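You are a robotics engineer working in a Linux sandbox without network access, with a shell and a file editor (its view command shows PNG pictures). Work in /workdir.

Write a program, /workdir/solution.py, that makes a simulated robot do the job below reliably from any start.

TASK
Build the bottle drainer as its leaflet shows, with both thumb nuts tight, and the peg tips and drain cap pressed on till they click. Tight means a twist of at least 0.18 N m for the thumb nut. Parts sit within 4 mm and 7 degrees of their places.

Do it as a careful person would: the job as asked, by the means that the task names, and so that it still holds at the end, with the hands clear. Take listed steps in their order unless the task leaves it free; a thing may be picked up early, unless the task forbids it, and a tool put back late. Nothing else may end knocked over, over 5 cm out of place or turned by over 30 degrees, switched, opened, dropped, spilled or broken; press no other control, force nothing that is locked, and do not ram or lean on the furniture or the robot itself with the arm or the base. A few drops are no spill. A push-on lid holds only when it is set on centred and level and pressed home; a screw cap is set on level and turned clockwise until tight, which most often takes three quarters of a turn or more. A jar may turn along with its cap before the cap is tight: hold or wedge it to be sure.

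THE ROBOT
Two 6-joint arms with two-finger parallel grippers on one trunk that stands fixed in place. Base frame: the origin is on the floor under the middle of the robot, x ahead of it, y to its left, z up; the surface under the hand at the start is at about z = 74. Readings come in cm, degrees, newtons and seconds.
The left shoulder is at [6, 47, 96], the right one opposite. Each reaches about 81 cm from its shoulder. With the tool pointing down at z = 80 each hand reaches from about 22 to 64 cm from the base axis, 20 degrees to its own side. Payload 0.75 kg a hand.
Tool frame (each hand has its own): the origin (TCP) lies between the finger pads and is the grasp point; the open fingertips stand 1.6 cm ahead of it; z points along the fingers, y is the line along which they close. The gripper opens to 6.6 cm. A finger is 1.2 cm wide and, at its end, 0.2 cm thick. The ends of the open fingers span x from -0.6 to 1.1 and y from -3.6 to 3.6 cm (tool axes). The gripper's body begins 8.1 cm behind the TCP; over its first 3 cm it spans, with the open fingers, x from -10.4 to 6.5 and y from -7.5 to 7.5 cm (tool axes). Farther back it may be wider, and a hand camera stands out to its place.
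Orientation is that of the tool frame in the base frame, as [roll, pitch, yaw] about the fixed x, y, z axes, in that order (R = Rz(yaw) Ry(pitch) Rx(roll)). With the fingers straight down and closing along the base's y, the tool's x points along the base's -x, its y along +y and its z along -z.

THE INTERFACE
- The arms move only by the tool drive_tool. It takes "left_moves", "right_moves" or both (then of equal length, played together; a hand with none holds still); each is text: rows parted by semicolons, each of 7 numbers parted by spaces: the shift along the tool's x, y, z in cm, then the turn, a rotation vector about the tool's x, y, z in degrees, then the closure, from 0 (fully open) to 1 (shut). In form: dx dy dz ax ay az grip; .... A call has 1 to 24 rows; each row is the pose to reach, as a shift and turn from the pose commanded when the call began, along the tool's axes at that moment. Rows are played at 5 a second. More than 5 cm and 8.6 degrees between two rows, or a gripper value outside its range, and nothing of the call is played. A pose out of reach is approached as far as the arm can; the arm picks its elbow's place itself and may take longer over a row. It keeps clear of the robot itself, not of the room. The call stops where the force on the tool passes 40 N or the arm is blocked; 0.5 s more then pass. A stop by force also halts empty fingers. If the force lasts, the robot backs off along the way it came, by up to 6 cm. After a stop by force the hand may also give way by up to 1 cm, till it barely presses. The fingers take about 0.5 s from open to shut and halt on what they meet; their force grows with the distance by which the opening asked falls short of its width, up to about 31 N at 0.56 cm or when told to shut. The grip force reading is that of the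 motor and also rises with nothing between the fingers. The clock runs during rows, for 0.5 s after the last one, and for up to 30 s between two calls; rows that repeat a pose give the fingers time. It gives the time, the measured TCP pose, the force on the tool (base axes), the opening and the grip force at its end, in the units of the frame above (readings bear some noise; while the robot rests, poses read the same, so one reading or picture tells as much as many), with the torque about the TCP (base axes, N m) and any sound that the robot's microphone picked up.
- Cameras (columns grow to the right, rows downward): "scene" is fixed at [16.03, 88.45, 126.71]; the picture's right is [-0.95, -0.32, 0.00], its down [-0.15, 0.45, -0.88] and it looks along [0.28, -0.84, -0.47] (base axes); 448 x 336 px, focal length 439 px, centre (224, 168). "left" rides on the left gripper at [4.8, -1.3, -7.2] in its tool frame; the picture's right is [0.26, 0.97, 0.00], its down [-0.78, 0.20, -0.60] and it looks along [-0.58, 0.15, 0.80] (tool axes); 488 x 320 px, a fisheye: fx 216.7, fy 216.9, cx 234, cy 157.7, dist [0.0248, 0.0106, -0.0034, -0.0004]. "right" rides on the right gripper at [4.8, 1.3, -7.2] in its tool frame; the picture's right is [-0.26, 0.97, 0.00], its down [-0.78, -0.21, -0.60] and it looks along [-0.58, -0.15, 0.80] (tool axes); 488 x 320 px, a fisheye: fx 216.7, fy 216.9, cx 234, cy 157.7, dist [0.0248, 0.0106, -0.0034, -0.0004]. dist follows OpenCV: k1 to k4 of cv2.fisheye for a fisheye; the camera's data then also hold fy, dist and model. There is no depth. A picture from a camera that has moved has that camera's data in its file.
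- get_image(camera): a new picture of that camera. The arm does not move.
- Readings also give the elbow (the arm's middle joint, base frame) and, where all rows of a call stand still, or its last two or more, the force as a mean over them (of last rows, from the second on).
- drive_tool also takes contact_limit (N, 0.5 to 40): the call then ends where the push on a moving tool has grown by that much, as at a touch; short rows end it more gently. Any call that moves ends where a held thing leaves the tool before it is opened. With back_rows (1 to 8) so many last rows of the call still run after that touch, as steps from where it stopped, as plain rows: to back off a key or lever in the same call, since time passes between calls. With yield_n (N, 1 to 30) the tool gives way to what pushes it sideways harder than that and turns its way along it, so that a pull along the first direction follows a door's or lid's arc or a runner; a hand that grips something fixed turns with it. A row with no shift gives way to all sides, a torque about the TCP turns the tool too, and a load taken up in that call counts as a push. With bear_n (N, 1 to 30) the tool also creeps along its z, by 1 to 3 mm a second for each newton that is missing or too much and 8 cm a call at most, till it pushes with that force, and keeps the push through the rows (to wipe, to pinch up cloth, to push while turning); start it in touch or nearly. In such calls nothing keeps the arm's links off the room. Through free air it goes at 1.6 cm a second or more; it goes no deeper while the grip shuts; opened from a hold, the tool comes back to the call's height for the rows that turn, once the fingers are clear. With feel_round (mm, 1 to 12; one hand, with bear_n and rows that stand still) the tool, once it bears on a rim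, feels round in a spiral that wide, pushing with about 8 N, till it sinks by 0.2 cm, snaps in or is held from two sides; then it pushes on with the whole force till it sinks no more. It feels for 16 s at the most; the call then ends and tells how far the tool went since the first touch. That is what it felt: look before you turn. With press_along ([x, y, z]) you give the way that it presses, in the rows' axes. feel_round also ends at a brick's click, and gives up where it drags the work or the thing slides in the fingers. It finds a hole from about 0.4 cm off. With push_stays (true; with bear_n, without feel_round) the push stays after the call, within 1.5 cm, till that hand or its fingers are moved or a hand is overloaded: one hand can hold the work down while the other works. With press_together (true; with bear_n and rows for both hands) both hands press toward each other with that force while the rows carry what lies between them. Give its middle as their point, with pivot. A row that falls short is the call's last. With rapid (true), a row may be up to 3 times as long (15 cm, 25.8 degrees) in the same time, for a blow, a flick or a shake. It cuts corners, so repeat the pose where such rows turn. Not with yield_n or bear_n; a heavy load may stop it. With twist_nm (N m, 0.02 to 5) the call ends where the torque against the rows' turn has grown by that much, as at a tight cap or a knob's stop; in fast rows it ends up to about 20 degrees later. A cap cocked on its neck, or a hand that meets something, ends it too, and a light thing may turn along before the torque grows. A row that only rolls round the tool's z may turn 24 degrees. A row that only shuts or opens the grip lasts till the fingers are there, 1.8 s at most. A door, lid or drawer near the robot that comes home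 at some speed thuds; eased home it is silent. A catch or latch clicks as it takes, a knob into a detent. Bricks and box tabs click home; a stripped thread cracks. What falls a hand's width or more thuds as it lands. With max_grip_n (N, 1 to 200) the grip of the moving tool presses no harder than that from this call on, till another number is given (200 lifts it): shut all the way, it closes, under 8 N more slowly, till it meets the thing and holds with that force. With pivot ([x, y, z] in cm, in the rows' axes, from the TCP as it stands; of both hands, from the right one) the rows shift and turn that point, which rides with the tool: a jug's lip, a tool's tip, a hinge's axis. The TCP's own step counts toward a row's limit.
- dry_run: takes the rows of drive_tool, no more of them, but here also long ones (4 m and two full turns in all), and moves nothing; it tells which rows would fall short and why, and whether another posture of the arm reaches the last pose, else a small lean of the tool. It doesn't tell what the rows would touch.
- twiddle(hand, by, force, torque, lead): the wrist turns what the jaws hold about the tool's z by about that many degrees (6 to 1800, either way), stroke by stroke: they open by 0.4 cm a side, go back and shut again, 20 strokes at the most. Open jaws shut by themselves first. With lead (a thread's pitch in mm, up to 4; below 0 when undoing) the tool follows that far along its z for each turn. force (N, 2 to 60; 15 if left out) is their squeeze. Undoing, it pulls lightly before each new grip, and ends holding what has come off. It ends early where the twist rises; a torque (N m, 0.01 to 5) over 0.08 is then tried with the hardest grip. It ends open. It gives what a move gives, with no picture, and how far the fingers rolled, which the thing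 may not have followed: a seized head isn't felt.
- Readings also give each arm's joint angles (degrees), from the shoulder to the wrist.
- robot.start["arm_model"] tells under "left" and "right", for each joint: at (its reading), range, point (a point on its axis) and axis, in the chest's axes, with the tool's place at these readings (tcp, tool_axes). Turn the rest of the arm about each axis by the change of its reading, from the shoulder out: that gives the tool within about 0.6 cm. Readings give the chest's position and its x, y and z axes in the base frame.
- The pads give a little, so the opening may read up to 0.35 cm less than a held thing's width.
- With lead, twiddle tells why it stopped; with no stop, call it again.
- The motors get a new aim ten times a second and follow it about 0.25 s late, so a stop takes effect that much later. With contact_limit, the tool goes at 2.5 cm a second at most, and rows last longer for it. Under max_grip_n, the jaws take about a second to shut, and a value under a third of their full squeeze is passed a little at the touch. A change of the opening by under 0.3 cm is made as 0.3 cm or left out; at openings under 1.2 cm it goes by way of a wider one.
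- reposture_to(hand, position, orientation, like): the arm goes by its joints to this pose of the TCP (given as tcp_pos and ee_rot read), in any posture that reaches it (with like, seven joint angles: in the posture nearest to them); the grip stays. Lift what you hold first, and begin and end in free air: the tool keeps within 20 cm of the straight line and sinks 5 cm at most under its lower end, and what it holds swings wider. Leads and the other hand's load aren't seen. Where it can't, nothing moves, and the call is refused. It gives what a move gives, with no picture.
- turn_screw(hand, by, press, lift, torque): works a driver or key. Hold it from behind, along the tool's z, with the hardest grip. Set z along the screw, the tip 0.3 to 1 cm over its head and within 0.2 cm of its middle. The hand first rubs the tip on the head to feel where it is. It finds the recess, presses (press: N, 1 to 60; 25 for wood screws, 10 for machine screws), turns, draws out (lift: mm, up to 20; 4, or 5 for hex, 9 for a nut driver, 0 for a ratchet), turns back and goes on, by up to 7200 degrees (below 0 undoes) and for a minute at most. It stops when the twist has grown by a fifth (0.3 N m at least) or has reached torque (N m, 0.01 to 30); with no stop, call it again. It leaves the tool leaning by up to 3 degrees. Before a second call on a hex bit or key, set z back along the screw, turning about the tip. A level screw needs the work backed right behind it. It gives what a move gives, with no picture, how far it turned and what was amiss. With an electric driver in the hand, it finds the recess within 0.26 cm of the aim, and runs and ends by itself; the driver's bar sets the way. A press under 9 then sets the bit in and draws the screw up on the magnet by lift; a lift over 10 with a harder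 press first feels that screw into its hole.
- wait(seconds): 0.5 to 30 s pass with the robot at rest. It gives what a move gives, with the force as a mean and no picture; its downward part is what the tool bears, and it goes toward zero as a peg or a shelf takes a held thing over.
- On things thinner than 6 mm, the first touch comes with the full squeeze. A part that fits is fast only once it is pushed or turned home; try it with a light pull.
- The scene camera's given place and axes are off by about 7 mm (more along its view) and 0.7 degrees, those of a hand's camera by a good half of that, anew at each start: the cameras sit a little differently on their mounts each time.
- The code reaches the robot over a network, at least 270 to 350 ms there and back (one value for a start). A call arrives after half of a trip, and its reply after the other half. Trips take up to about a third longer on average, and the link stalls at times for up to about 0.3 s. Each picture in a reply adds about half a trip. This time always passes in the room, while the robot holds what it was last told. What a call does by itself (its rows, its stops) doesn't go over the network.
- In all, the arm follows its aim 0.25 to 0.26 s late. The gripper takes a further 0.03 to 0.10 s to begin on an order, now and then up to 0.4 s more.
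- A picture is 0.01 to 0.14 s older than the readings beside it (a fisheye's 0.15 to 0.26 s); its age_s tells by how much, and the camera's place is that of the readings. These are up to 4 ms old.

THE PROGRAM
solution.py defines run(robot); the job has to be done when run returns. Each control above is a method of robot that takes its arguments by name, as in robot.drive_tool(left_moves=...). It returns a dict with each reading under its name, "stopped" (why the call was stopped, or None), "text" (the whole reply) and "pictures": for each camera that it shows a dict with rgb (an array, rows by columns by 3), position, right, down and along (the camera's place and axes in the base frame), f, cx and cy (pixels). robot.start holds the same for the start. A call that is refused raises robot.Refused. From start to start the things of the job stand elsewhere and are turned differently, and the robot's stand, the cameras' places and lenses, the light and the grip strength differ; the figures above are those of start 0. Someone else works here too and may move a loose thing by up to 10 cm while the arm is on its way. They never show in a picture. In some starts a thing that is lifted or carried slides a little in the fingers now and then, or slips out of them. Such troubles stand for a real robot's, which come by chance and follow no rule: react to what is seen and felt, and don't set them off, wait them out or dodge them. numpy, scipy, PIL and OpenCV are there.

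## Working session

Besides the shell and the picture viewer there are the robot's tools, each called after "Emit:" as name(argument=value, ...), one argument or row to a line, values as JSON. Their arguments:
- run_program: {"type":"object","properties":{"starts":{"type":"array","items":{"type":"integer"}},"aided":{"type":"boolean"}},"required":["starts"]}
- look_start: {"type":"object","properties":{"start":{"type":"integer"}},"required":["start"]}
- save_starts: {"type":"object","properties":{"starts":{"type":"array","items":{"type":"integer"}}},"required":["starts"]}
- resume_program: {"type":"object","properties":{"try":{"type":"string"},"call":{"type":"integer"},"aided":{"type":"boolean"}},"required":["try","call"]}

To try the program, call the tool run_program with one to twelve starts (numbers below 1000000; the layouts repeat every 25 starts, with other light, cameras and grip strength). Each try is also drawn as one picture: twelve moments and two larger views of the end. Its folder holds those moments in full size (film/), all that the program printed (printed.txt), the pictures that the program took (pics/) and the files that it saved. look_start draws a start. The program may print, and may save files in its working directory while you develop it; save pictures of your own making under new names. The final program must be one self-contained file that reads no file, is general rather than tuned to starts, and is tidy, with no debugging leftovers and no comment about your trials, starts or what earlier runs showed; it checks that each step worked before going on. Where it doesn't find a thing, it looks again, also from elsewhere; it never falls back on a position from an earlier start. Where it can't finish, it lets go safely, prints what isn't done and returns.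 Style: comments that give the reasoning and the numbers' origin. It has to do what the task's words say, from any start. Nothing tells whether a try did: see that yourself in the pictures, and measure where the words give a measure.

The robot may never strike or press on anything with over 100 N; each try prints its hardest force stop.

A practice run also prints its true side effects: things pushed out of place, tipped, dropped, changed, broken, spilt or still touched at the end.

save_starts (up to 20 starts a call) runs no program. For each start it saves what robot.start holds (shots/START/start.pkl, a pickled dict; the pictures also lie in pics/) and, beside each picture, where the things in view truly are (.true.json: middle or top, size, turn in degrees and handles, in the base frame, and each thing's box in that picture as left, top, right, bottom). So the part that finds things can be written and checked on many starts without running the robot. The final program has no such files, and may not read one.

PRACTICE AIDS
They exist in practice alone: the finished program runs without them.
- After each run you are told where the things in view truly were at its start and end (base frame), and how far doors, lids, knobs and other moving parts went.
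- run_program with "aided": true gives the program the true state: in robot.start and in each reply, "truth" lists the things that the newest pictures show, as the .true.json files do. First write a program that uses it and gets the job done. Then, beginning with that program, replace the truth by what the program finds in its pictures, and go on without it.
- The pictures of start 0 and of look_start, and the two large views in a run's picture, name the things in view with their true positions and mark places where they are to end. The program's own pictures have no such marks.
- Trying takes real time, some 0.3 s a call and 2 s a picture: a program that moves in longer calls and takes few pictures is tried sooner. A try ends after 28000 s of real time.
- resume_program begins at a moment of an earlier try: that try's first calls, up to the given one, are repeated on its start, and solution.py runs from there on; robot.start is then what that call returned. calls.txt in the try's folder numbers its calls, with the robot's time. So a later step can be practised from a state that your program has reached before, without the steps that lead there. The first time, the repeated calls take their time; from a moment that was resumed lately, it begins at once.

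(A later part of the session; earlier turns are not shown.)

```bash
cd /workdir && cat src/g2_fallen.py && cat dev/dbg.py && cat ed.py
```

```text
# ---------------------------------------------------------------- fallen parts
# A part that has fallen may lie any way up, and aslant on other things.

def wobble(kind):
    """How far a fallen part's pose may be off: 0.3 cm, and the turns that move its farthest points by 0.4 cm."""
    reach = [(norm(np.cross(kind.balls[:, :3], axis)) + kind.balls[:, 3]).max() for axis in np.eye(3)]
    return np.r_[0.3, 0.3, 0.3, np.minimum(np.degrees(0.4 / np.array(reach)), 12)]


def hole_depth(T, height, side, pictures):
    """How much darker than its surroundings the middle of a small part's top (side 1) or foot (-1) is seen."""
    face, ring = T @ shift(0, 0, height), turn('z', np.arange(0, 360, 30))[:, :3, 0]
    facing = [p for p in nearest(pictures, face[:3, 3], 6) if between(p.camera[:3, 3] - face[:3, 3], side * T[:3, 2]) < 65]
    levels = [sample(p.brightness(0.5), p.pixels(apply(face, np.r_[0.65 * ring, 0.15 * ring]))) for p in facing]
    return np.clip(np.mean([np.median(level[:12]) - level[12:].min() for level in levels] or [0.1]), 0, 0.3)


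def strewn(kind, pictures, middle, half, known):
    """Likely poses of a kind in a patch of the table, best first, apart from each other and from the known solid.

    Plan views at many heights are stacked; poses are scattered over the cells that look like the part, and then
    shaken so as to cover more such cells and leave fewer of them close by.
    """
    layer, stack = 0.5, []
    for height in np.arange(0, 9.1, layer):
        view = PlanView(pictures, middle, half, height)
        stack.append(view.votes(kind.colour, anywhere=True) * (view.count > 1) * (known.distance(view.points + 0.3 * EZ, 1.0) > 0.2))
    stack, cell = np.dstack(stack), np.array([view.CELL, view.CELL, layer])
    corner, dice = np.r_[view.corner, TABLE], np.random.default_rng(0)
    centre = kind.height / 2 * EZ
    cloud = dice.choice(kind.balls[:, :3], 4000) + dice.normal(0, 0.7, (4000, 3))
    gap = (FILLED_BOX if kind is BOX else kind.solid).distance(cloud)
    points = np.r_[cloud[gap < -0.05][:50], cloud[gap > 0.8][:50]] - centre

    def score(T):
        seen = ndimage.map_coordinates(stack, np.moveaxis((apply(T, points) - corner) / cell, -1, 0), order=0)
        return seen[..., :50].mean(-1) - 0.7 * seen[..., 50:].mean(-1)

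    count, weights = 10000, stack.ravel().astype(float) ** 6 + 1e-12
    cells = np.transpose(np.unravel_index(dice.choice(stack.size, count, p=weights / weights.sum()), stack.shape))
    quarter_turns = turn('x', 90 * dice.integers(0, 4, count)) @ turn('z', 90 * dice.integers(0, 2, count))
    T = (shift(corner + cell * cells) @ turn('z', dice.uniform(0, 360, count)) @ quarter_turns
         @ shift(-dice.choice(points[:50], count)))
    for scale, count in zip(np.geomspace(3, 0.4, 40), np.geomspace(500, 60, 40).astype(int)):
        T = T[np.argsort(-score(T))[:count]]
        tried = T @ pose(dice.normal(0, scale, (8, count, 6)) * wobble(kind) * np.linspace(0, 1.5, 8)[:, None, None])
        T = tried[score(tried).argmax(0), np.arange(count)]
    found = []
    for each in T[np.argsort(-score(T))]:
        if score(each) > 0.15 and all(norm((each - other)[:3, 3]) > 1.5 for other in found):
            found.append(each)
    return [each @ shift(-centre) for each in found[:4]]


def ways_up(kind, T):
    """Poses that a part roughly found at T could have, seeing that it looks much the same in them."""
    middle = shift(0, 0, kind.height / 2)
    if kind in SMALL:
        yaw, tilt = grid(np.arange(0, 360, 45), (40, 90, 140))
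        return shift(apply(T, middle[:3, 3])) @ turn('z', np.r_[0, 0, yaw]) @ turn('y', np.r_[0, 180, tilt]) @ inv(middle)
    turns = {BAR: turn('x', np.arange(0, 180, 30)), POST: turn('x', np.array([[0], [180]])) @ turn('z', np.array([0, 30, 60])),
             BOX: turn('x', np.arange(0, 360, 90)), HOOP: HERE}.get(kind, turn('x', np.array([0, 180])))
    return T @ middle @ turns.reshape(-1, 4, 4) @ inv(middle)


def fit_fallen(kind, rough, pictures, cover):
    """The best fit of a part that lies roughly at a pose, and its merit."""
    pictures, fits = nearest(pictures, apply(rough, kind.height / 2 * EZ), 6), []
    for guess in ways_up(kind, rough):
        T, share, _ = fit_thing(kind, guess, pictures, wobble(kind), guess @ shift(0, 0, kind.height / 2), cover, lenience=0.1)
        if kind in (CAP, TIP):  # only the hole tells their ends apart
            share += 0.5 * (hole_depth(T, 0, -1, pictures) - hole_depth(T, kind.height, 1, pictures))
        fits.append((T, share))
    ALL.append(fits)  # DEV
    return max(fits, key=lambda fit: fit[1])
# dev-only logging, appended after the sources
import sys, os, time, pickle
np.set_printoptions(precision=2, suppress=True, linewidth=220)
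cv2.setNumThreads(1)
class Spy:
    def __init__(s, robot):
        s._r = robot; s.start = robot.start; s.Refused = robot.Refused; s.n = 0; s.t = 0; s.truth = robot.start.get('truth'); s.calls = open('spy.pkl', 'wb')
    def __getattr__(s, name):
        f = getattr(s._r, name)
        def g(**kw):
            s.n += 1
            try: o = f(**kw)
            except s.Refused as e:
                say('REFUSED', name, e); raise
            s.t = o.get('t', s.t); s.truth = o.get('truth') or s.truth; watch(o)
            if name != 'get_image':
                extra = [l for l in o['text'].split('\n') if not l.startswith(('left_', 'right_', 'chest', 't:', 'stops so far')) and 'joints allow' not in l]
                if extra: say('  !', [l.replace('; the commanded pose is now the measured one', ' (reset)') for l in extra])
            pickle.dump((s.n, name, kw, {k: v for k, v in o.items() if k not in ('pictures', 'text')}), s.calls); s.calls.flush()
            return o
        return g
SPY = None; OUT = None
def say(*a):
    if OUT is None: print(*a)
    else: print('[%d %.0fs c%.0f]' % (SPY.n, SPY.t, time.process_time()), *['%.2f' % x if isinstance(x, float) else x for x in a], file=OUT, flush=True)
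def begin(robot):
    global SPY, OUT
    OUT = open('out.txt', 'w'); SPY = Spy(robot); return SPY, int(os.getcwd().split('start')[-1])
Arm.__getstate__ = lambda s: {k: v for k, v in s.__dict__.items() if k != 'robot'}
def wr(f, im): cv2.imwrite(f if '/' in f else '/workdir/v/' + f, np.ascontiguousarray(im[..., ::-1]) if im.ndim == 3 else im)
def tile(ims, c):
    ims = list(ims) + [0 * ims[0]] * (-len(ims) % c); return np.vstack([np.hstack(ims[i:i + c]) for i in range(0, len(ims), c)])
def load_data(run):
    arms, pics, S, st = pickle.load(open(f'/workdir/runs/{run}/data.pkl', 'rb'))
    for p in pics: p.camera = p.arm.tool(p.q) @ p.arm.eye(); p.free = free_pixels(p)
    return arms, pics, S, st
def gam(im, g=.7): return (255 * (im / 255.) ** g).astype(np.uint8)
def crop(p, P, half, size=300, items=(), up=EZ):
    """pinhole close-up of world point P (half = half width in cm), with edges of (solid, T) drawn"""
    e = p.camera[:3, 3]; z = unit(P - e); x = unit(np.cross(z, up)); y = np.cross(z, x); d = norm(P - e)
    v, u = (np.mgrid[:size, :size] + .5) / size * 2 * half - half
    uv = p.pixels(P + u[..., None] * x + v[..., None] * y).astype(np.float32)
    im = gam(cv2.remap(p.rgb, uv, None, cv2.INTER_CUBIC))
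    for solid, T in items:
        E, o = solid.edges(apply(inv(T), e), half / size * 16); W = apply(T, E[:, 0]) - e
        for w, oo in zip(W, o):
            c = (np.array([w @ x, w @ y]) / (w @ z) * d + half) / (2 * half) * size - .5
            if abs(c).max() < 2000: cv2.circle(im, tuple(np.int32(c * 16)), 12, (255, 0, 255) if oo else (0, 255, 255), -1, cv2.LINE_AA, 4)
    return im
def refit_survey(s):
    arms, pics, S, st = load_data(f'007_start{s}'); pics = [p for p in pics if p.tag in ('first', 'survey')]
    S = [(a, q, i, T @ shift(0, 0, .1), w) for a, q, i, T, w in S]; calibrate(arms, S, st)
    for p in pics: p.camera = p.arm.tool(p.q) @ p.arm.eye()
    sc = Scene(); sc.base = Thing(BASE, flat(*st[0])); sc.things.append(sc.base); sc.survey(pics)
    return arms, pics, S, st, sc
def _kind(n): return [k for k in globals().values() if isinstance(k, Kind) and k.name == n][0]
Kind.__reduce__ = lambda s: (_kind, (s.name,))
Rig.__getstate__ = Arm.__getstate__
Picture.__getstate__ = lambda s: {**s.__dict__, 'free': None if s.free is None else s.free.astype(bool)}
def _ps(s, d):
    s.__dict__.update(d)
    if s.free is not None: s.free = s.free.astype(np.float32)
Picture.__setstate__ = _ps
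def keep(o, f): pickle.dump(o, open(f, 'wb'))
def survey_pics(s):
    arms, S, st, sc = pickle.load(open(f'/workdir/v/survey{s}.pkl', 'rb'))
    if s >= 12: return pickle.load(open(f'/workdir/runs/009_start{s}/survey.pkl', 'rb')).pictures, sc
    pics = [p for p in load_data(f'007_start{s}')[1] if p.tag in ('first', 'survey')]
    for p in pics: p.arm = arms[p.arm.side == 'right']; p.camera = p.arm.tool(p.q) @ p.arm.eye()
    return pics, sc
Picture.other_arm = None
TR = [0]; ALL = []
def trace(tag, kind, pictures, T, *a):
    TR[0] += 1; say('#%d' % TR[0], tag, kind.name, 'base', [int(100 * getattr(p, 'share', 0)) for p in pictures], *a)
    if OUT is not None:
        os.makedirs('tr', exist_ok=True); keep((tag, kind, pictures, T), 'tr/%d.pkl' % TR[0])
def show_trace(run, ns, size=240, cols=6, f='a.png', draw=True):
    ims = []
    for n in ns:
        r, n = n if isinstance(n, tuple) else (run, n)
        tag, kind, pics, T = pickle.load(open(f'/workdir/runs/{r}/tr/{n}.pkl', 'rb'))
        for p in pics:
            im = crop(p, apply(T, kind.height * .3 * EZ), 15 if kind is BAR else kind.height * .6 + 2.5, size, [(kind.solid, T)] if draw else [])
            cv2.putText(im, f'{n} {tag} {p.arm.side[0]}', (3, 14), 0, .45, (255, 255, 0), 1); ims.append(im)
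    wr(f, tile(ims, cols))
def resume(cls, robot, s):
    job = cls(robot); old, S, st, job.scene = pickle.load(open(f'/workdir/v/survey{s}.pkl', 'rb')); job.stands = st[:1]
    for a, o in zip(job.arms, old): a.errors = o.errors; a.reposture(job.home(a)); a.goal = a.q
    job.sightings = [(job.arms[x[0].side == 'right'],) + tuple(x[1:]) for x in S]
    job.scene.missing = []
    for t in job.scene.things: t.origin = t.pose
    return job
def true_rel(name, P, base):
    """truth of the thing of that name nearest to P, against the true base"""
    b = [t for t in SPY.truth or [] if t['name'] == 'drainer base']; c = [t for t in SPY.truth or [] if name in t['name']]
    if not b or not c: return None
    t = min(c, key=lambda t: norm(np.array(t['centre']) - P)); return base[:3, :3].T @ (np.array(t['centre']) - b[0]['centre'] + (0, 0, 2.2)), t['yaw'] - b[0]['yaw'], t['tilt'], t['foot_top_z']
def replay(run):
    """per call: side, aims of rows, measured q, reply"""
    f = open(f'/workdir/runs/{run}/spy.pkl', 'rb'); aim = {}; out = []
    def q_of(side, pos, rot):
        T = shift(np.array(pos) - (6, 47 if side == 'left' else -47, 96)); T[:3, :3] = Rotation.from_euler('xyz', rot, degrees=True).as_matrix(); return joints(T)
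    while True:
        try: n, name, kw, o = pickle.load(f)
        except EOFError: return out
        if name == 'reposture_to': aim[kw['hand']] = q_of(kw['hand'], kw['position'], kw['orientation'])
        if name == 'drive_tool':
            side = 'left' if 'left_moves' in kw else 'right'; rows = np.array([r.split() for r in kw[side + '_moves'].split(';')], float)
            aims = np.r_[[aim[side]], joints(links(aim[side])[2] @ pose(rows[:, :6]))]; aim[side] = aims[-1]
            out.append((n, side, aims, q_of(side, o[side + '_tcp_pos'], o[side + '_ee_rot']), o))
def legs_text(legs): return '+'.join('%s%.0f' % (l.arm.side[0].upper(), between((l.end @ l.grasp)[:3, 2], -EZ)) + ('s' if l.width == .6 else '') for l in legs)
def true_off(thing, base):
    r = true_rel(thing.kind.name, thing.middle(), base)
    if r is None: return None
    d = r[0] - apply(inv(base), thing.middle())
    return (d, r[2]) if norm(d) < 2.5 else None
KNOWN = {}
def watch(o):
    """tell of things that turn up at a new place, away from the hands"""
    for t in o.get('truth') or []:
        c = np.array(t['centre']); K = KNOWN.setdefault(t['name'], [])
        if all(norm(c - k) > 1 for k in K):
            K.append(c); d = min(norm(c - o[s + '_tcp_pos']) for s in ('left', 'right') if s + '_tcp_pos' in o) if 'left_tcp_pos' in o else -1
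            n = {'saucer hoop': 4, 'bottle peg': 4, 'peg tip': 4, 'square post': 2, 'thumb nut': 2}.get(t['name'], 1)
            if len(K) > n and t['foot_top_z'][0] < 74.7: say('TRUTH', t['name'], c, 'tilt', t['tilt'], 'yaw', t['yaw'], 'hand %.0f' % d)

class Enough(Exception): pass
NTROUBLE = [0]
def troubled(job, step, trouble):
    import traceback
    say('TROUBLE', step.__name__, trouble, [f.name for f in traceback.extract_tb(trouble.__traceback__)[1:]][:5]); NTROUBLE[0] += 1
    if OUT is not None:
        keep((job.arms, job.scene), 'fail%d.pkl' % SPY.n)
        if NTROUBLE[0] > 6 or SPY.t > 3600: raise Enough()
def sub(f, a, b, n=1):
    f='/workdir/'+(f if '/' in f else __import__('glob').glob('/workdir/src/%s_*.py'%f)[0][9:]); s=open(f).read()
    assert s.count(a)>=1 and (n==0 or s.count(a)==n), (f,a,s.count(a)); open(f,'w').write(s.replace(a,b))
def redef(f, name, text):
    """replace a function or method"""
    import ast,glob
    f=glob.glob('/workdir/src/%s_*.py'%f)[0]; s=open(f).read(); L=s.split('\n')
    n,=[n for n in ast.walk(ast.parse(s)) if isinstance(n,(ast.FunctionDef,ast.ClassDef)) and n.name==name]
    a=min([n.lineno]+[d.lineno for d in n.decorator_list])
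    open(f,'w').write('\n'.join(L[:a-1]+(text.strip('\n').split('\n') if text else [])+L[n.end_lineno+(not text):]))
```

```bash
cd /workdir && cat src/a_geom.py src/b_arm.py
```

```text
from collections import namedtuple
from functools import lru_cache, partial
from itertools import product

import cv2
import numpy as np
from scipy import ndimage
from scipy.spatial.transform import Rotation

TABLE = 74.0  # from the robot's description; the calibration makes this plane the table
EX, EY, EZ = np.eye(3)
inv = np.linalg.inv


class Failed(Exception):
    """A step did not work; the caller may try it another way."""


# ---------------------------------------------------------------- geometry
# Lengths are in cm, angles in degrees. A pose is a 4 x 4 matrix; most helpers also take stacks of them.

def norm(v):
    return np.sqrt(np.einsum('...i,...i', v, v))


def unit(v):
    return v / (norm(v)[..., None] + 1e-12)


def wrap(angle, period=360):
    return (angle + period / 2) % period - period / 2


def heading(v):
    return np.degrees(np.arctan2(v[..., 1], v[..., 0]))


def between(a, b):
    return np.degrees(np.arccos(np.clip((unit(a) * unit(b)).sum(-1), -1, 1)))


def shift(*v):
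    """The pose that only shifts, by one vector or by its three components."""
    v = np.asarray(v[0], float) if len(v) == 1 else np.stack(np.broadcast_arrays(*v), -1)
    T = np.tile(np.eye(4), v.shape[:-1] + (1, 1))
    T[..., :3, 3] = v
    return T


def turn(axis, angle):
    """The pose that only turns, about 'x', 'y' or 'z'."""
    i, j = {'x': (1, 2), 'y': (2, 0), 'z': (0, 1)}[axis]
    c, s = np.cos(np.radians(angle)), np.sin(np.radians(angle))
    T = np.tile(np.eye(4), np.shape(angle) + (1, 1))
    T[..., i, i], T[..., i, j], T[..., j, i], T[..., j, j] = c, -s, s, c
    return T


def pose(v):
    """The pose for six numbers: a shift and a rotation vector."""
    v = np.asarray(v, float)
    T = shift(v[..., :3])
    T[..., :3, :3] = Rotation.from_rotvec(np.radians(v[..., 3:]).reshape(-1, 3)).as_matrix().reshape(
        v.shape[:-1] + (3, 3))
    return T


def six(T):
    """The six numbers of a pose."""
    w = Rotation.from_matrix(T[..., :3, :3].reshape(-1, 3, 3)).as_rotvec(degrees=True)
    return np.concatenate([T[..., :3, 3], w.reshape(T.shape[:-2] + (3,))], -1)


def apply(T, points):
    """Points (n x 3) carried by a pose, or by each pose of a stack."""
    points = np.asarray(points, float)
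    if points.ndim == 1:
        return T[..., :3, :3] @ points + T[..., :3, 3]
    return points @ np.swapaxes(T[..., :3, :3], -1, -2) + T[..., None, :3, 3]


def flat(x, y, yaw=0, height=0):
    """An upright pose on or over the table."""
    return shift(x, y, TABLE + height) @ turn('z', yaw)


def erect(T):
    """The pose of a leaning part when it is stood upright about the middle of a rack's hole, 1 cm over its foot."""
    hole = shift(apply(T, EZ))
    return hole @ pose(np.r_[0, 0, 0, between(T[:3, 2], EZ) * unit(np.cross(T[:3, 2], EZ))]) @ inv(hole) @ T


def attitude(tilt, azimuth, roll):
    """The tool leaning from straight down towards an azimuth; without roll its camera is on the near side."""
    return turn('z', azimuth) @ turn('y', 180 - tilt) @ turn('z', roll)


def grid(*axes):
    """All combinations of the given values, one array for each axis."""
    return [a.ravel() for a in np.meshgrid(*axes, indexing='ij')]
# ---------------------------------------------------------------- the arms
# Link lengths and joint ranges are those of robot.start["arm_model"], the ranges less a margin. The elbow
# keeps away from the stretched arm (11 degrees) and the wrist from the straight one, where it would spin.
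UPPER_ARM, FOREARM, HAND_LENGTH = np.array([5.955, 0, 30.0]), 30.0, 19.97
JOINT_LOW, JOINT_HIGH = np.array([-100, -60, 33, -168, 11, -170]), np.array([100, 69, 150, 168, 122, 170])
OPENING = 6.6
# A joint at rest is off its command by a sag, per unit of load(), and by its friction against the way it
# last went; beyond the motor the link bends a little more. All three were measured on these arms (degrees).
SAG = np.array([0, 1.3, 0.42, 0.3, 0.3, 0])
FRICTION = np.array([0.14, 1.08, 0.38, 0.1, 0.22, 0.2])
FLEX = np.array([0, 0.1, 0.45, 0.2, 0, 0])
STIFFNESS = np.array([370, 370, 370, 300, 300, 100])  # N cm for each degree off the command, from pushes on the table
LEVERS = np.array([1.1, 1.1, 0.7, 0.4, 0.45, 0.25])  # about the cm that a degree of each joint moves the hand


def span(a, b):
    return norm((a - b) * LEVERS)


def spaced(path, rows):
    """One set of angles for each row along a path, given how many rows each of its stretches should take."""
    rows = np.r_[0, np.cumsum(rows + 1e-6)]
    at = np.linspace(0, rows[-1], int(rows[-1]) + 2)[1:]
    return np.stack([np.interp(at, rows, angles) for angles in path.T], -1)


def links(q):
    """Elbow, wrist and tool poses from the shoulder, for joint angles q."""
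    q = np.moveaxis(np.asarray(q, float), -1, 0)
    elbow = turn('z', q[0]) @ turn('y', q[1]) @ shift(UPPER_ARM)
    wrist = elbow @ turn('y', q[2]) @ shift(FOREARM * EZ) @ turn('z', q[3])
    return elbow, wrist, wrist @ turn('y', q[4]) @ turn('z', q[5]) @ shift(HAND_LENGTH * EZ)


def joints(T):
    """Joint angles (elbow up, wrist bent forward) for a tool pose from the shoulder; stretched if too far."""
    w = T[..., :3, 3] - HAND_LENGTH * T[..., :3, 2]
    upper, crook = norm(UPPER_ARM), np.arctan2(UPPER_ARM[0], UPPER_ARM[2])
    bend = np.arccos(np.clip((norm(w) ** 2 - upper ** 2 - FOREARM ** 2) / (2 * upper * FOREARM), -1, 0.975))
    lift = (np.arctan2(norm(w[..., :2]), w[..., 2])
            - np.arctan2(FOREARM * np.sin(bend), upper + FOREARM * np.cos(bend)))
    W = turn('y', -np.degrees(lift + bend)) @ turn('z', -heading(w)) @ T
    return np.degrees(np.stack([
        np.arctan2(w[..., 1], w[..., 0]), lift - crook, bend + crook, np.arctan2(W[..., 1, 2], W[..., 0, 2]),
        np.arccos(np.clip(W[..., 2, 2], -1, 1)), np.arctan2(W[..., 2, 1], -W[..., 2, 0])], -1))


def load(q):
    """The share of its greatest weight torque that each joint bears, with the mass at the links' middles."""
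    elbow, wrist, tool = links(q)
    e, w = elbow[..., :3, 3], wrist[..., :3, 3]
    hand = 8 * tool[..., :3, 2]

    def torque(lever, axis):
        return (np.cross(lever, -EZ) * axis).sum(-1)

    none = np.zeros(e.shape[:-1])
    return np.stack([none, torque(0.87 * e + 1.35 * w + hand, elbow[..., :3, 1]) / 80,
                     torque(1.35 * (w - e) + hand, elbow[..., :3, 1]) / 40,
                     torque(hand, wrist[..., :3, 2]) / 8, torque(hand, wrist[..., :3, 1]) / 8, none], -1)


@lru_cache
def hand(sign, width):
    """The hand's shape and the balls that fill it, as the other hand's camera shows it; the body has 0.6 cm to spare."""
    fingers = [block(half, (outer - inner) / 2, low, high, shift(0, side * (width + inner + outer) / 2, 0))
               for side in (-1, 1)
               for low, high, half, inner, outer in ((0.6, 1.7, 0.9, 0, 0.55), (-0.7, 0.6, 1.3, 0, 1.2),
                                                     (-2.5, -0.7, 1.9, 0.1, 1.9), (-5, -2.5, 2.8, 0.3, 2.7),
                                                     (-8, -5, 3.1, 0.4, 3.1))]
    solid = Solid(fingers + [block(2.7, 8.6, -11.4, -7.4), block(2.6, 1.6, -10, -6.8, shift(5.1, -1.3 * sign, 0)),
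                             block(5.5, 3.5, -15, -9.5, shift(-7.3, 0, 0)), rod(4, -24, -10)])
    return solid, solid.balls(0.25)


class Arm:
    """One arm. Joint angles are the motors'; tool() and solve() turn them into true poses and back."""

    def __init__(self, robot, side):
        self.robot, self.side = robot, side
        self.sign = s = 1 if side == 'left' else -1
        self.shoulder = np.array([6, 47 * s, 96.0])
        self.signs = np.array([-s, 1, 1, -s, 1, -s])  # the left arm reads three joints the other way round
        # The camera's mount as described; errors are six joint offsets, then the mount's and the shoulder's.
        self.mount = shift(4.8, -1.3 * s, -7.2)
        self.mount[:3, :3] = Rotation.from_matrix(
            [[0.256 * s, -0.776, -0.577], [0.967, 0.206 * s, 0.153 * s], [0, -0.597, 0.802]]).as_matrix()
        self.errors = np.zeros(18)
        self.gains = np.ones(3)  # the camera's white balance
        self.view = None  # a picture with the fingers open, which tells what the camera can see
        self.closure = 0.0
        self.clicks = 0
        self.held = self.grasp = self.leg = None  # the thing in the hand, its pose there, and the plan it was taken by
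        self.read(robot.start)
        self.aim = None  # the commanded angles; unknown at the start and after a stop
        self.goal = self.q  # the angles that the command is meant to bring about
        self.way = np.zeros(6)

    def read(self, reply):
        self.reply = reply
        T = shift(np.array(reply[self.side + '_tcp_pos']) - self.shoulder)
        T[:3, :3] = Rotation.from_euler('xyz', reply[self.side + '_ee_rot'], degrees=True).as_matrix()
        self.q = joints(T)  # finer than the joint readings, which are rounded to 0.1 degrees
        self.width = reply[self.side + '_width']

    def tool(self, q=None, errors=None):
        q = self.q if q is None else q
        e = self.errors if errors is None else errors
        return shift(self.shoulder) @ pose(e[..., 12:]) @ links(q + e[..., :6] + FLEX * load(q))[2]

    def eye(self, errors=None):
        """The camera's pose in the tool frame."""
        return self.mount @ pose((self.errors if errors is None else errors)[..., 6:12])

    def solve(self, T):
        q = joints(inv(shift(self.shoulder) @ pose(self.errors[12:])) @ T) - self.errors[:6]
        return q - FLEX * load(q)

    def slack(self, q):
        """How far the nearest joint is from the end of its range; below zero the pose is out of reach.

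        So is a pose with the hand, as the motors read it, within 1.3 cm of the trunk: the robot does not go there.
        """
        balls = hand(self.sign, OPENING)[1]
        balls = balls[balls[:, 3] > 1.5]
        gap = TRUNK.distance(apply(links(q)[2], balls[:, :3]) + self.shoulder, 4.0, balls[:, 3]).min(-1)
        return np.minimum(np.minimum(q - JOINT_LOW, JOINT_HIGH - q).min(-1), 20 * (gap - 1.3))

    def balls(self, q, width, kind=None, grasp=None):
        """Centres and radii of balls over hand, forearm and a held part, for a stack of angles."""
        elbow, wrist, tool = shift(self.shoulder) @ pose(self.errors[12:]) @ links(q + self.errors[:6] + FLEX * load(q))
        own = hand(self.sign, round(min(width, OPENING), 1))[1]
        centres = [apply(tool, own[:, :3]), np.linspace(elbow[:, :3, 3], wrist[:, :3, 3], 7, axis=1)]
        radii = [own[:, 3], np.full(7, 5.0)]
        if kind is not None:
            centres.append(apply(tool @ grasp, kind.balls[:, :3]))
            radii.append(kind.balls[:, 3])
        return np.concatenate(centres, 1), np.concatenate(radii)

    def pieces(self, q=None):
        """Hand and forearm as pieces of a solid."""
        q = self.q if q is None else q
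        _, wrist, tool = links(q + self.errors[:6])
        T = self.tool(q)
        return (hand(self.sign, round(self.width, 1))[0].at(T) + [rod(4.5, -FOREARM - 4, 3, T @ inv(tool) @ wrist)])

    def reposture(self, q):
        """Command angles outright, which makes the command known again."""
        T = links(q)[2]
        self.read(self.robot.reposture_to(
            hand=self.side, position=(T[:3, 3] + self.shoulder).tolist(),
            orientation=Rotation.from_matrix(T[:3, :3]).as_euler('xyz', degrees=True).tolist(),
            like=np.insert(q * self.signs, 2, 0).tolist()))
        self.aim = q

    def play(self, rows, **options):
        """Play rows of six numbers; tells whether they ran to their end."""
        text = '; '.join(' '.join('%.4f' % x for x in [*row, self.closure]) for row in rows)
        self.read(self.robot.drive_tool(**{self.side + '_moves': text}, **options))
        self.clicks += any(sound in line for line in self.reply['text'].split('\n') if line.startswith('heard')
                           for sound in ('snap', 'click'))
        short = self.reply['stopped'] or 'out of reach' in self.reply['text']
        if short:
            self.aim, self.goal = None, self.q
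        return not short

    def send(self, aims, **options):
        """Play commanded angles as rows, with rows put in between where a step is too long for one."""
        if self.aim is None:
            self.reposture(self.q - SAG * load(self.q))
        rows = [self.aim]
        for aim in aims:
            T = links(np.linspace(rows[-1], aim, 9))[2]
            step = six(inv(T[:-1]) @ T[1:]) * 8
            count = int(max(norm(step[:, :3]).max() / 4.8, norm(step[:, 3:]).max() / 8.3)) + 1
            rows += list(np.linspace(rows[-1], aim, count + 1)[1:])
        for part in np.array_split(rows[1:], (len(rows) - 2) // 24 + 1):
            if not self.play(six(inv(links(self.aim)[2]) @ links(part)[2]), **options):
                return False
            self.aim = part[-1]
        return True

    def lead(self, path):
        """The commands that make the joints follow a path: ahead of it by their sag and friction."""
        aims = []
        for q, sag in zip(path, SAG * load(np.array(path))):
            # A joint's lead swings over within 0.1 degrees of travel, so that a resting joint is left alone.
            self.way = np.clip(self.way + (q - self.goal) / 0.05, -1, 1)
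            aims.append(q - sag + FRICTION * self.way)
            self.goal = q
        return aims

    def follow(self, path, rest=0):
        """Move along joint angles and rest for some rows.

        A joint that keeps its lead creeps on by 0.06 cm a second, so a longer rest ends with the lead taken off.
        """
        aims = self.lead(list(path) + [path[-1]] * rest)
        if rest > 1:
            self.way = np.zeros(6)
            aims += self.lead(path[-1:])
        if not self.send(aims):
            raise Failed('the %s arm was stopped: %s' % (self.side, self.reply['stopped'] or 'out of reach'))

    def glide(self, path, rest=0):
        """Follow joint angles at an even, low speed of the joints: a hurried arm strays by a cm and more."""
        path = np.array([self.goal, *path])
        self.follow(spaced(path, span(path[1:], path[:-1]) / 2.05), rest)

    def line(self, goal, step, start=None):
        """Joint angles along the straight line to a tool pose, step cm (or four times as many degrees) apart."""
        start = self.tool(self.goal) if start is None else start
        whole = six(inv(start) @ goal)
        count = int(max(norm(whole[:3]), norm(whole[3:]) / 4) / step) + 1
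        return self.solve(start @ pose(np.linspace(0, 1, count + 1)[1:, None] * whole))

    def slide(self, goal, step=1.0, rest=0):
        self.follow(self.line(goal, step), rest)

    def creep(self, goal, step, point=(0, 0, 0)):
        """Slide on in free air, allowing for how far a point of the tool is now off where it should be."""
        miss = apply(self.tool(self.goal), point) - apply(self.tool(), point)
        self.slide(shift(np.clip(miss * (0.6, 0.6, 1), -0.5, 0.5)) @ goal, step, rest=1)  # sideways, part of it is jitter

    def jaws(self, width, rows=2):
        """Open or shut the fingers where the hand stands, or with no rows as it next moves."""
        self.closure = float(np.clip(1 - width / OPENING, 0, 1))
        if rows:
            self.play(np.zeros((rows, 6)))

    def grip(self, kind, width):
        """Shut the fingers on a thing of known width; the pads make it read about 0.1 cm less."""
        self.jaws(0)
        if abs(self.width - width + 0.1) > 0.3:
            raise Failed('the %s was not gripped' % kind.name)

    def strain(self, point, force):
        """The offsets of the command with which the joints put just this force on a point.

        A command that merely lay deeper would push sideways as hard as down, since the arm is not equally
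        stiff in all directions.
        """
        T = self.tool(self.q + np.eye(6) * 0.01) @ inv(self.tool())
        return (apply(T, point) - point) @ force / np.radians(0.01) / STIFFNESS

    def work(self, start, end):
        """The work (N m) of a small move between two sets of angles, against the force and torque now read."""
        a, b = links([start, end])[2]
        force, torque = (self.reply[self.side + name] for name in ('_wrist_force', '_wrist_torque'))
        return -((b - a)[:3, 3] @ force / 100 + np.radians(six(b @ inv(a))[3:]) @ torque)

    def part(self):
        """The pose of the part in the hand."""
        return self.tool() @ self.grasp
```

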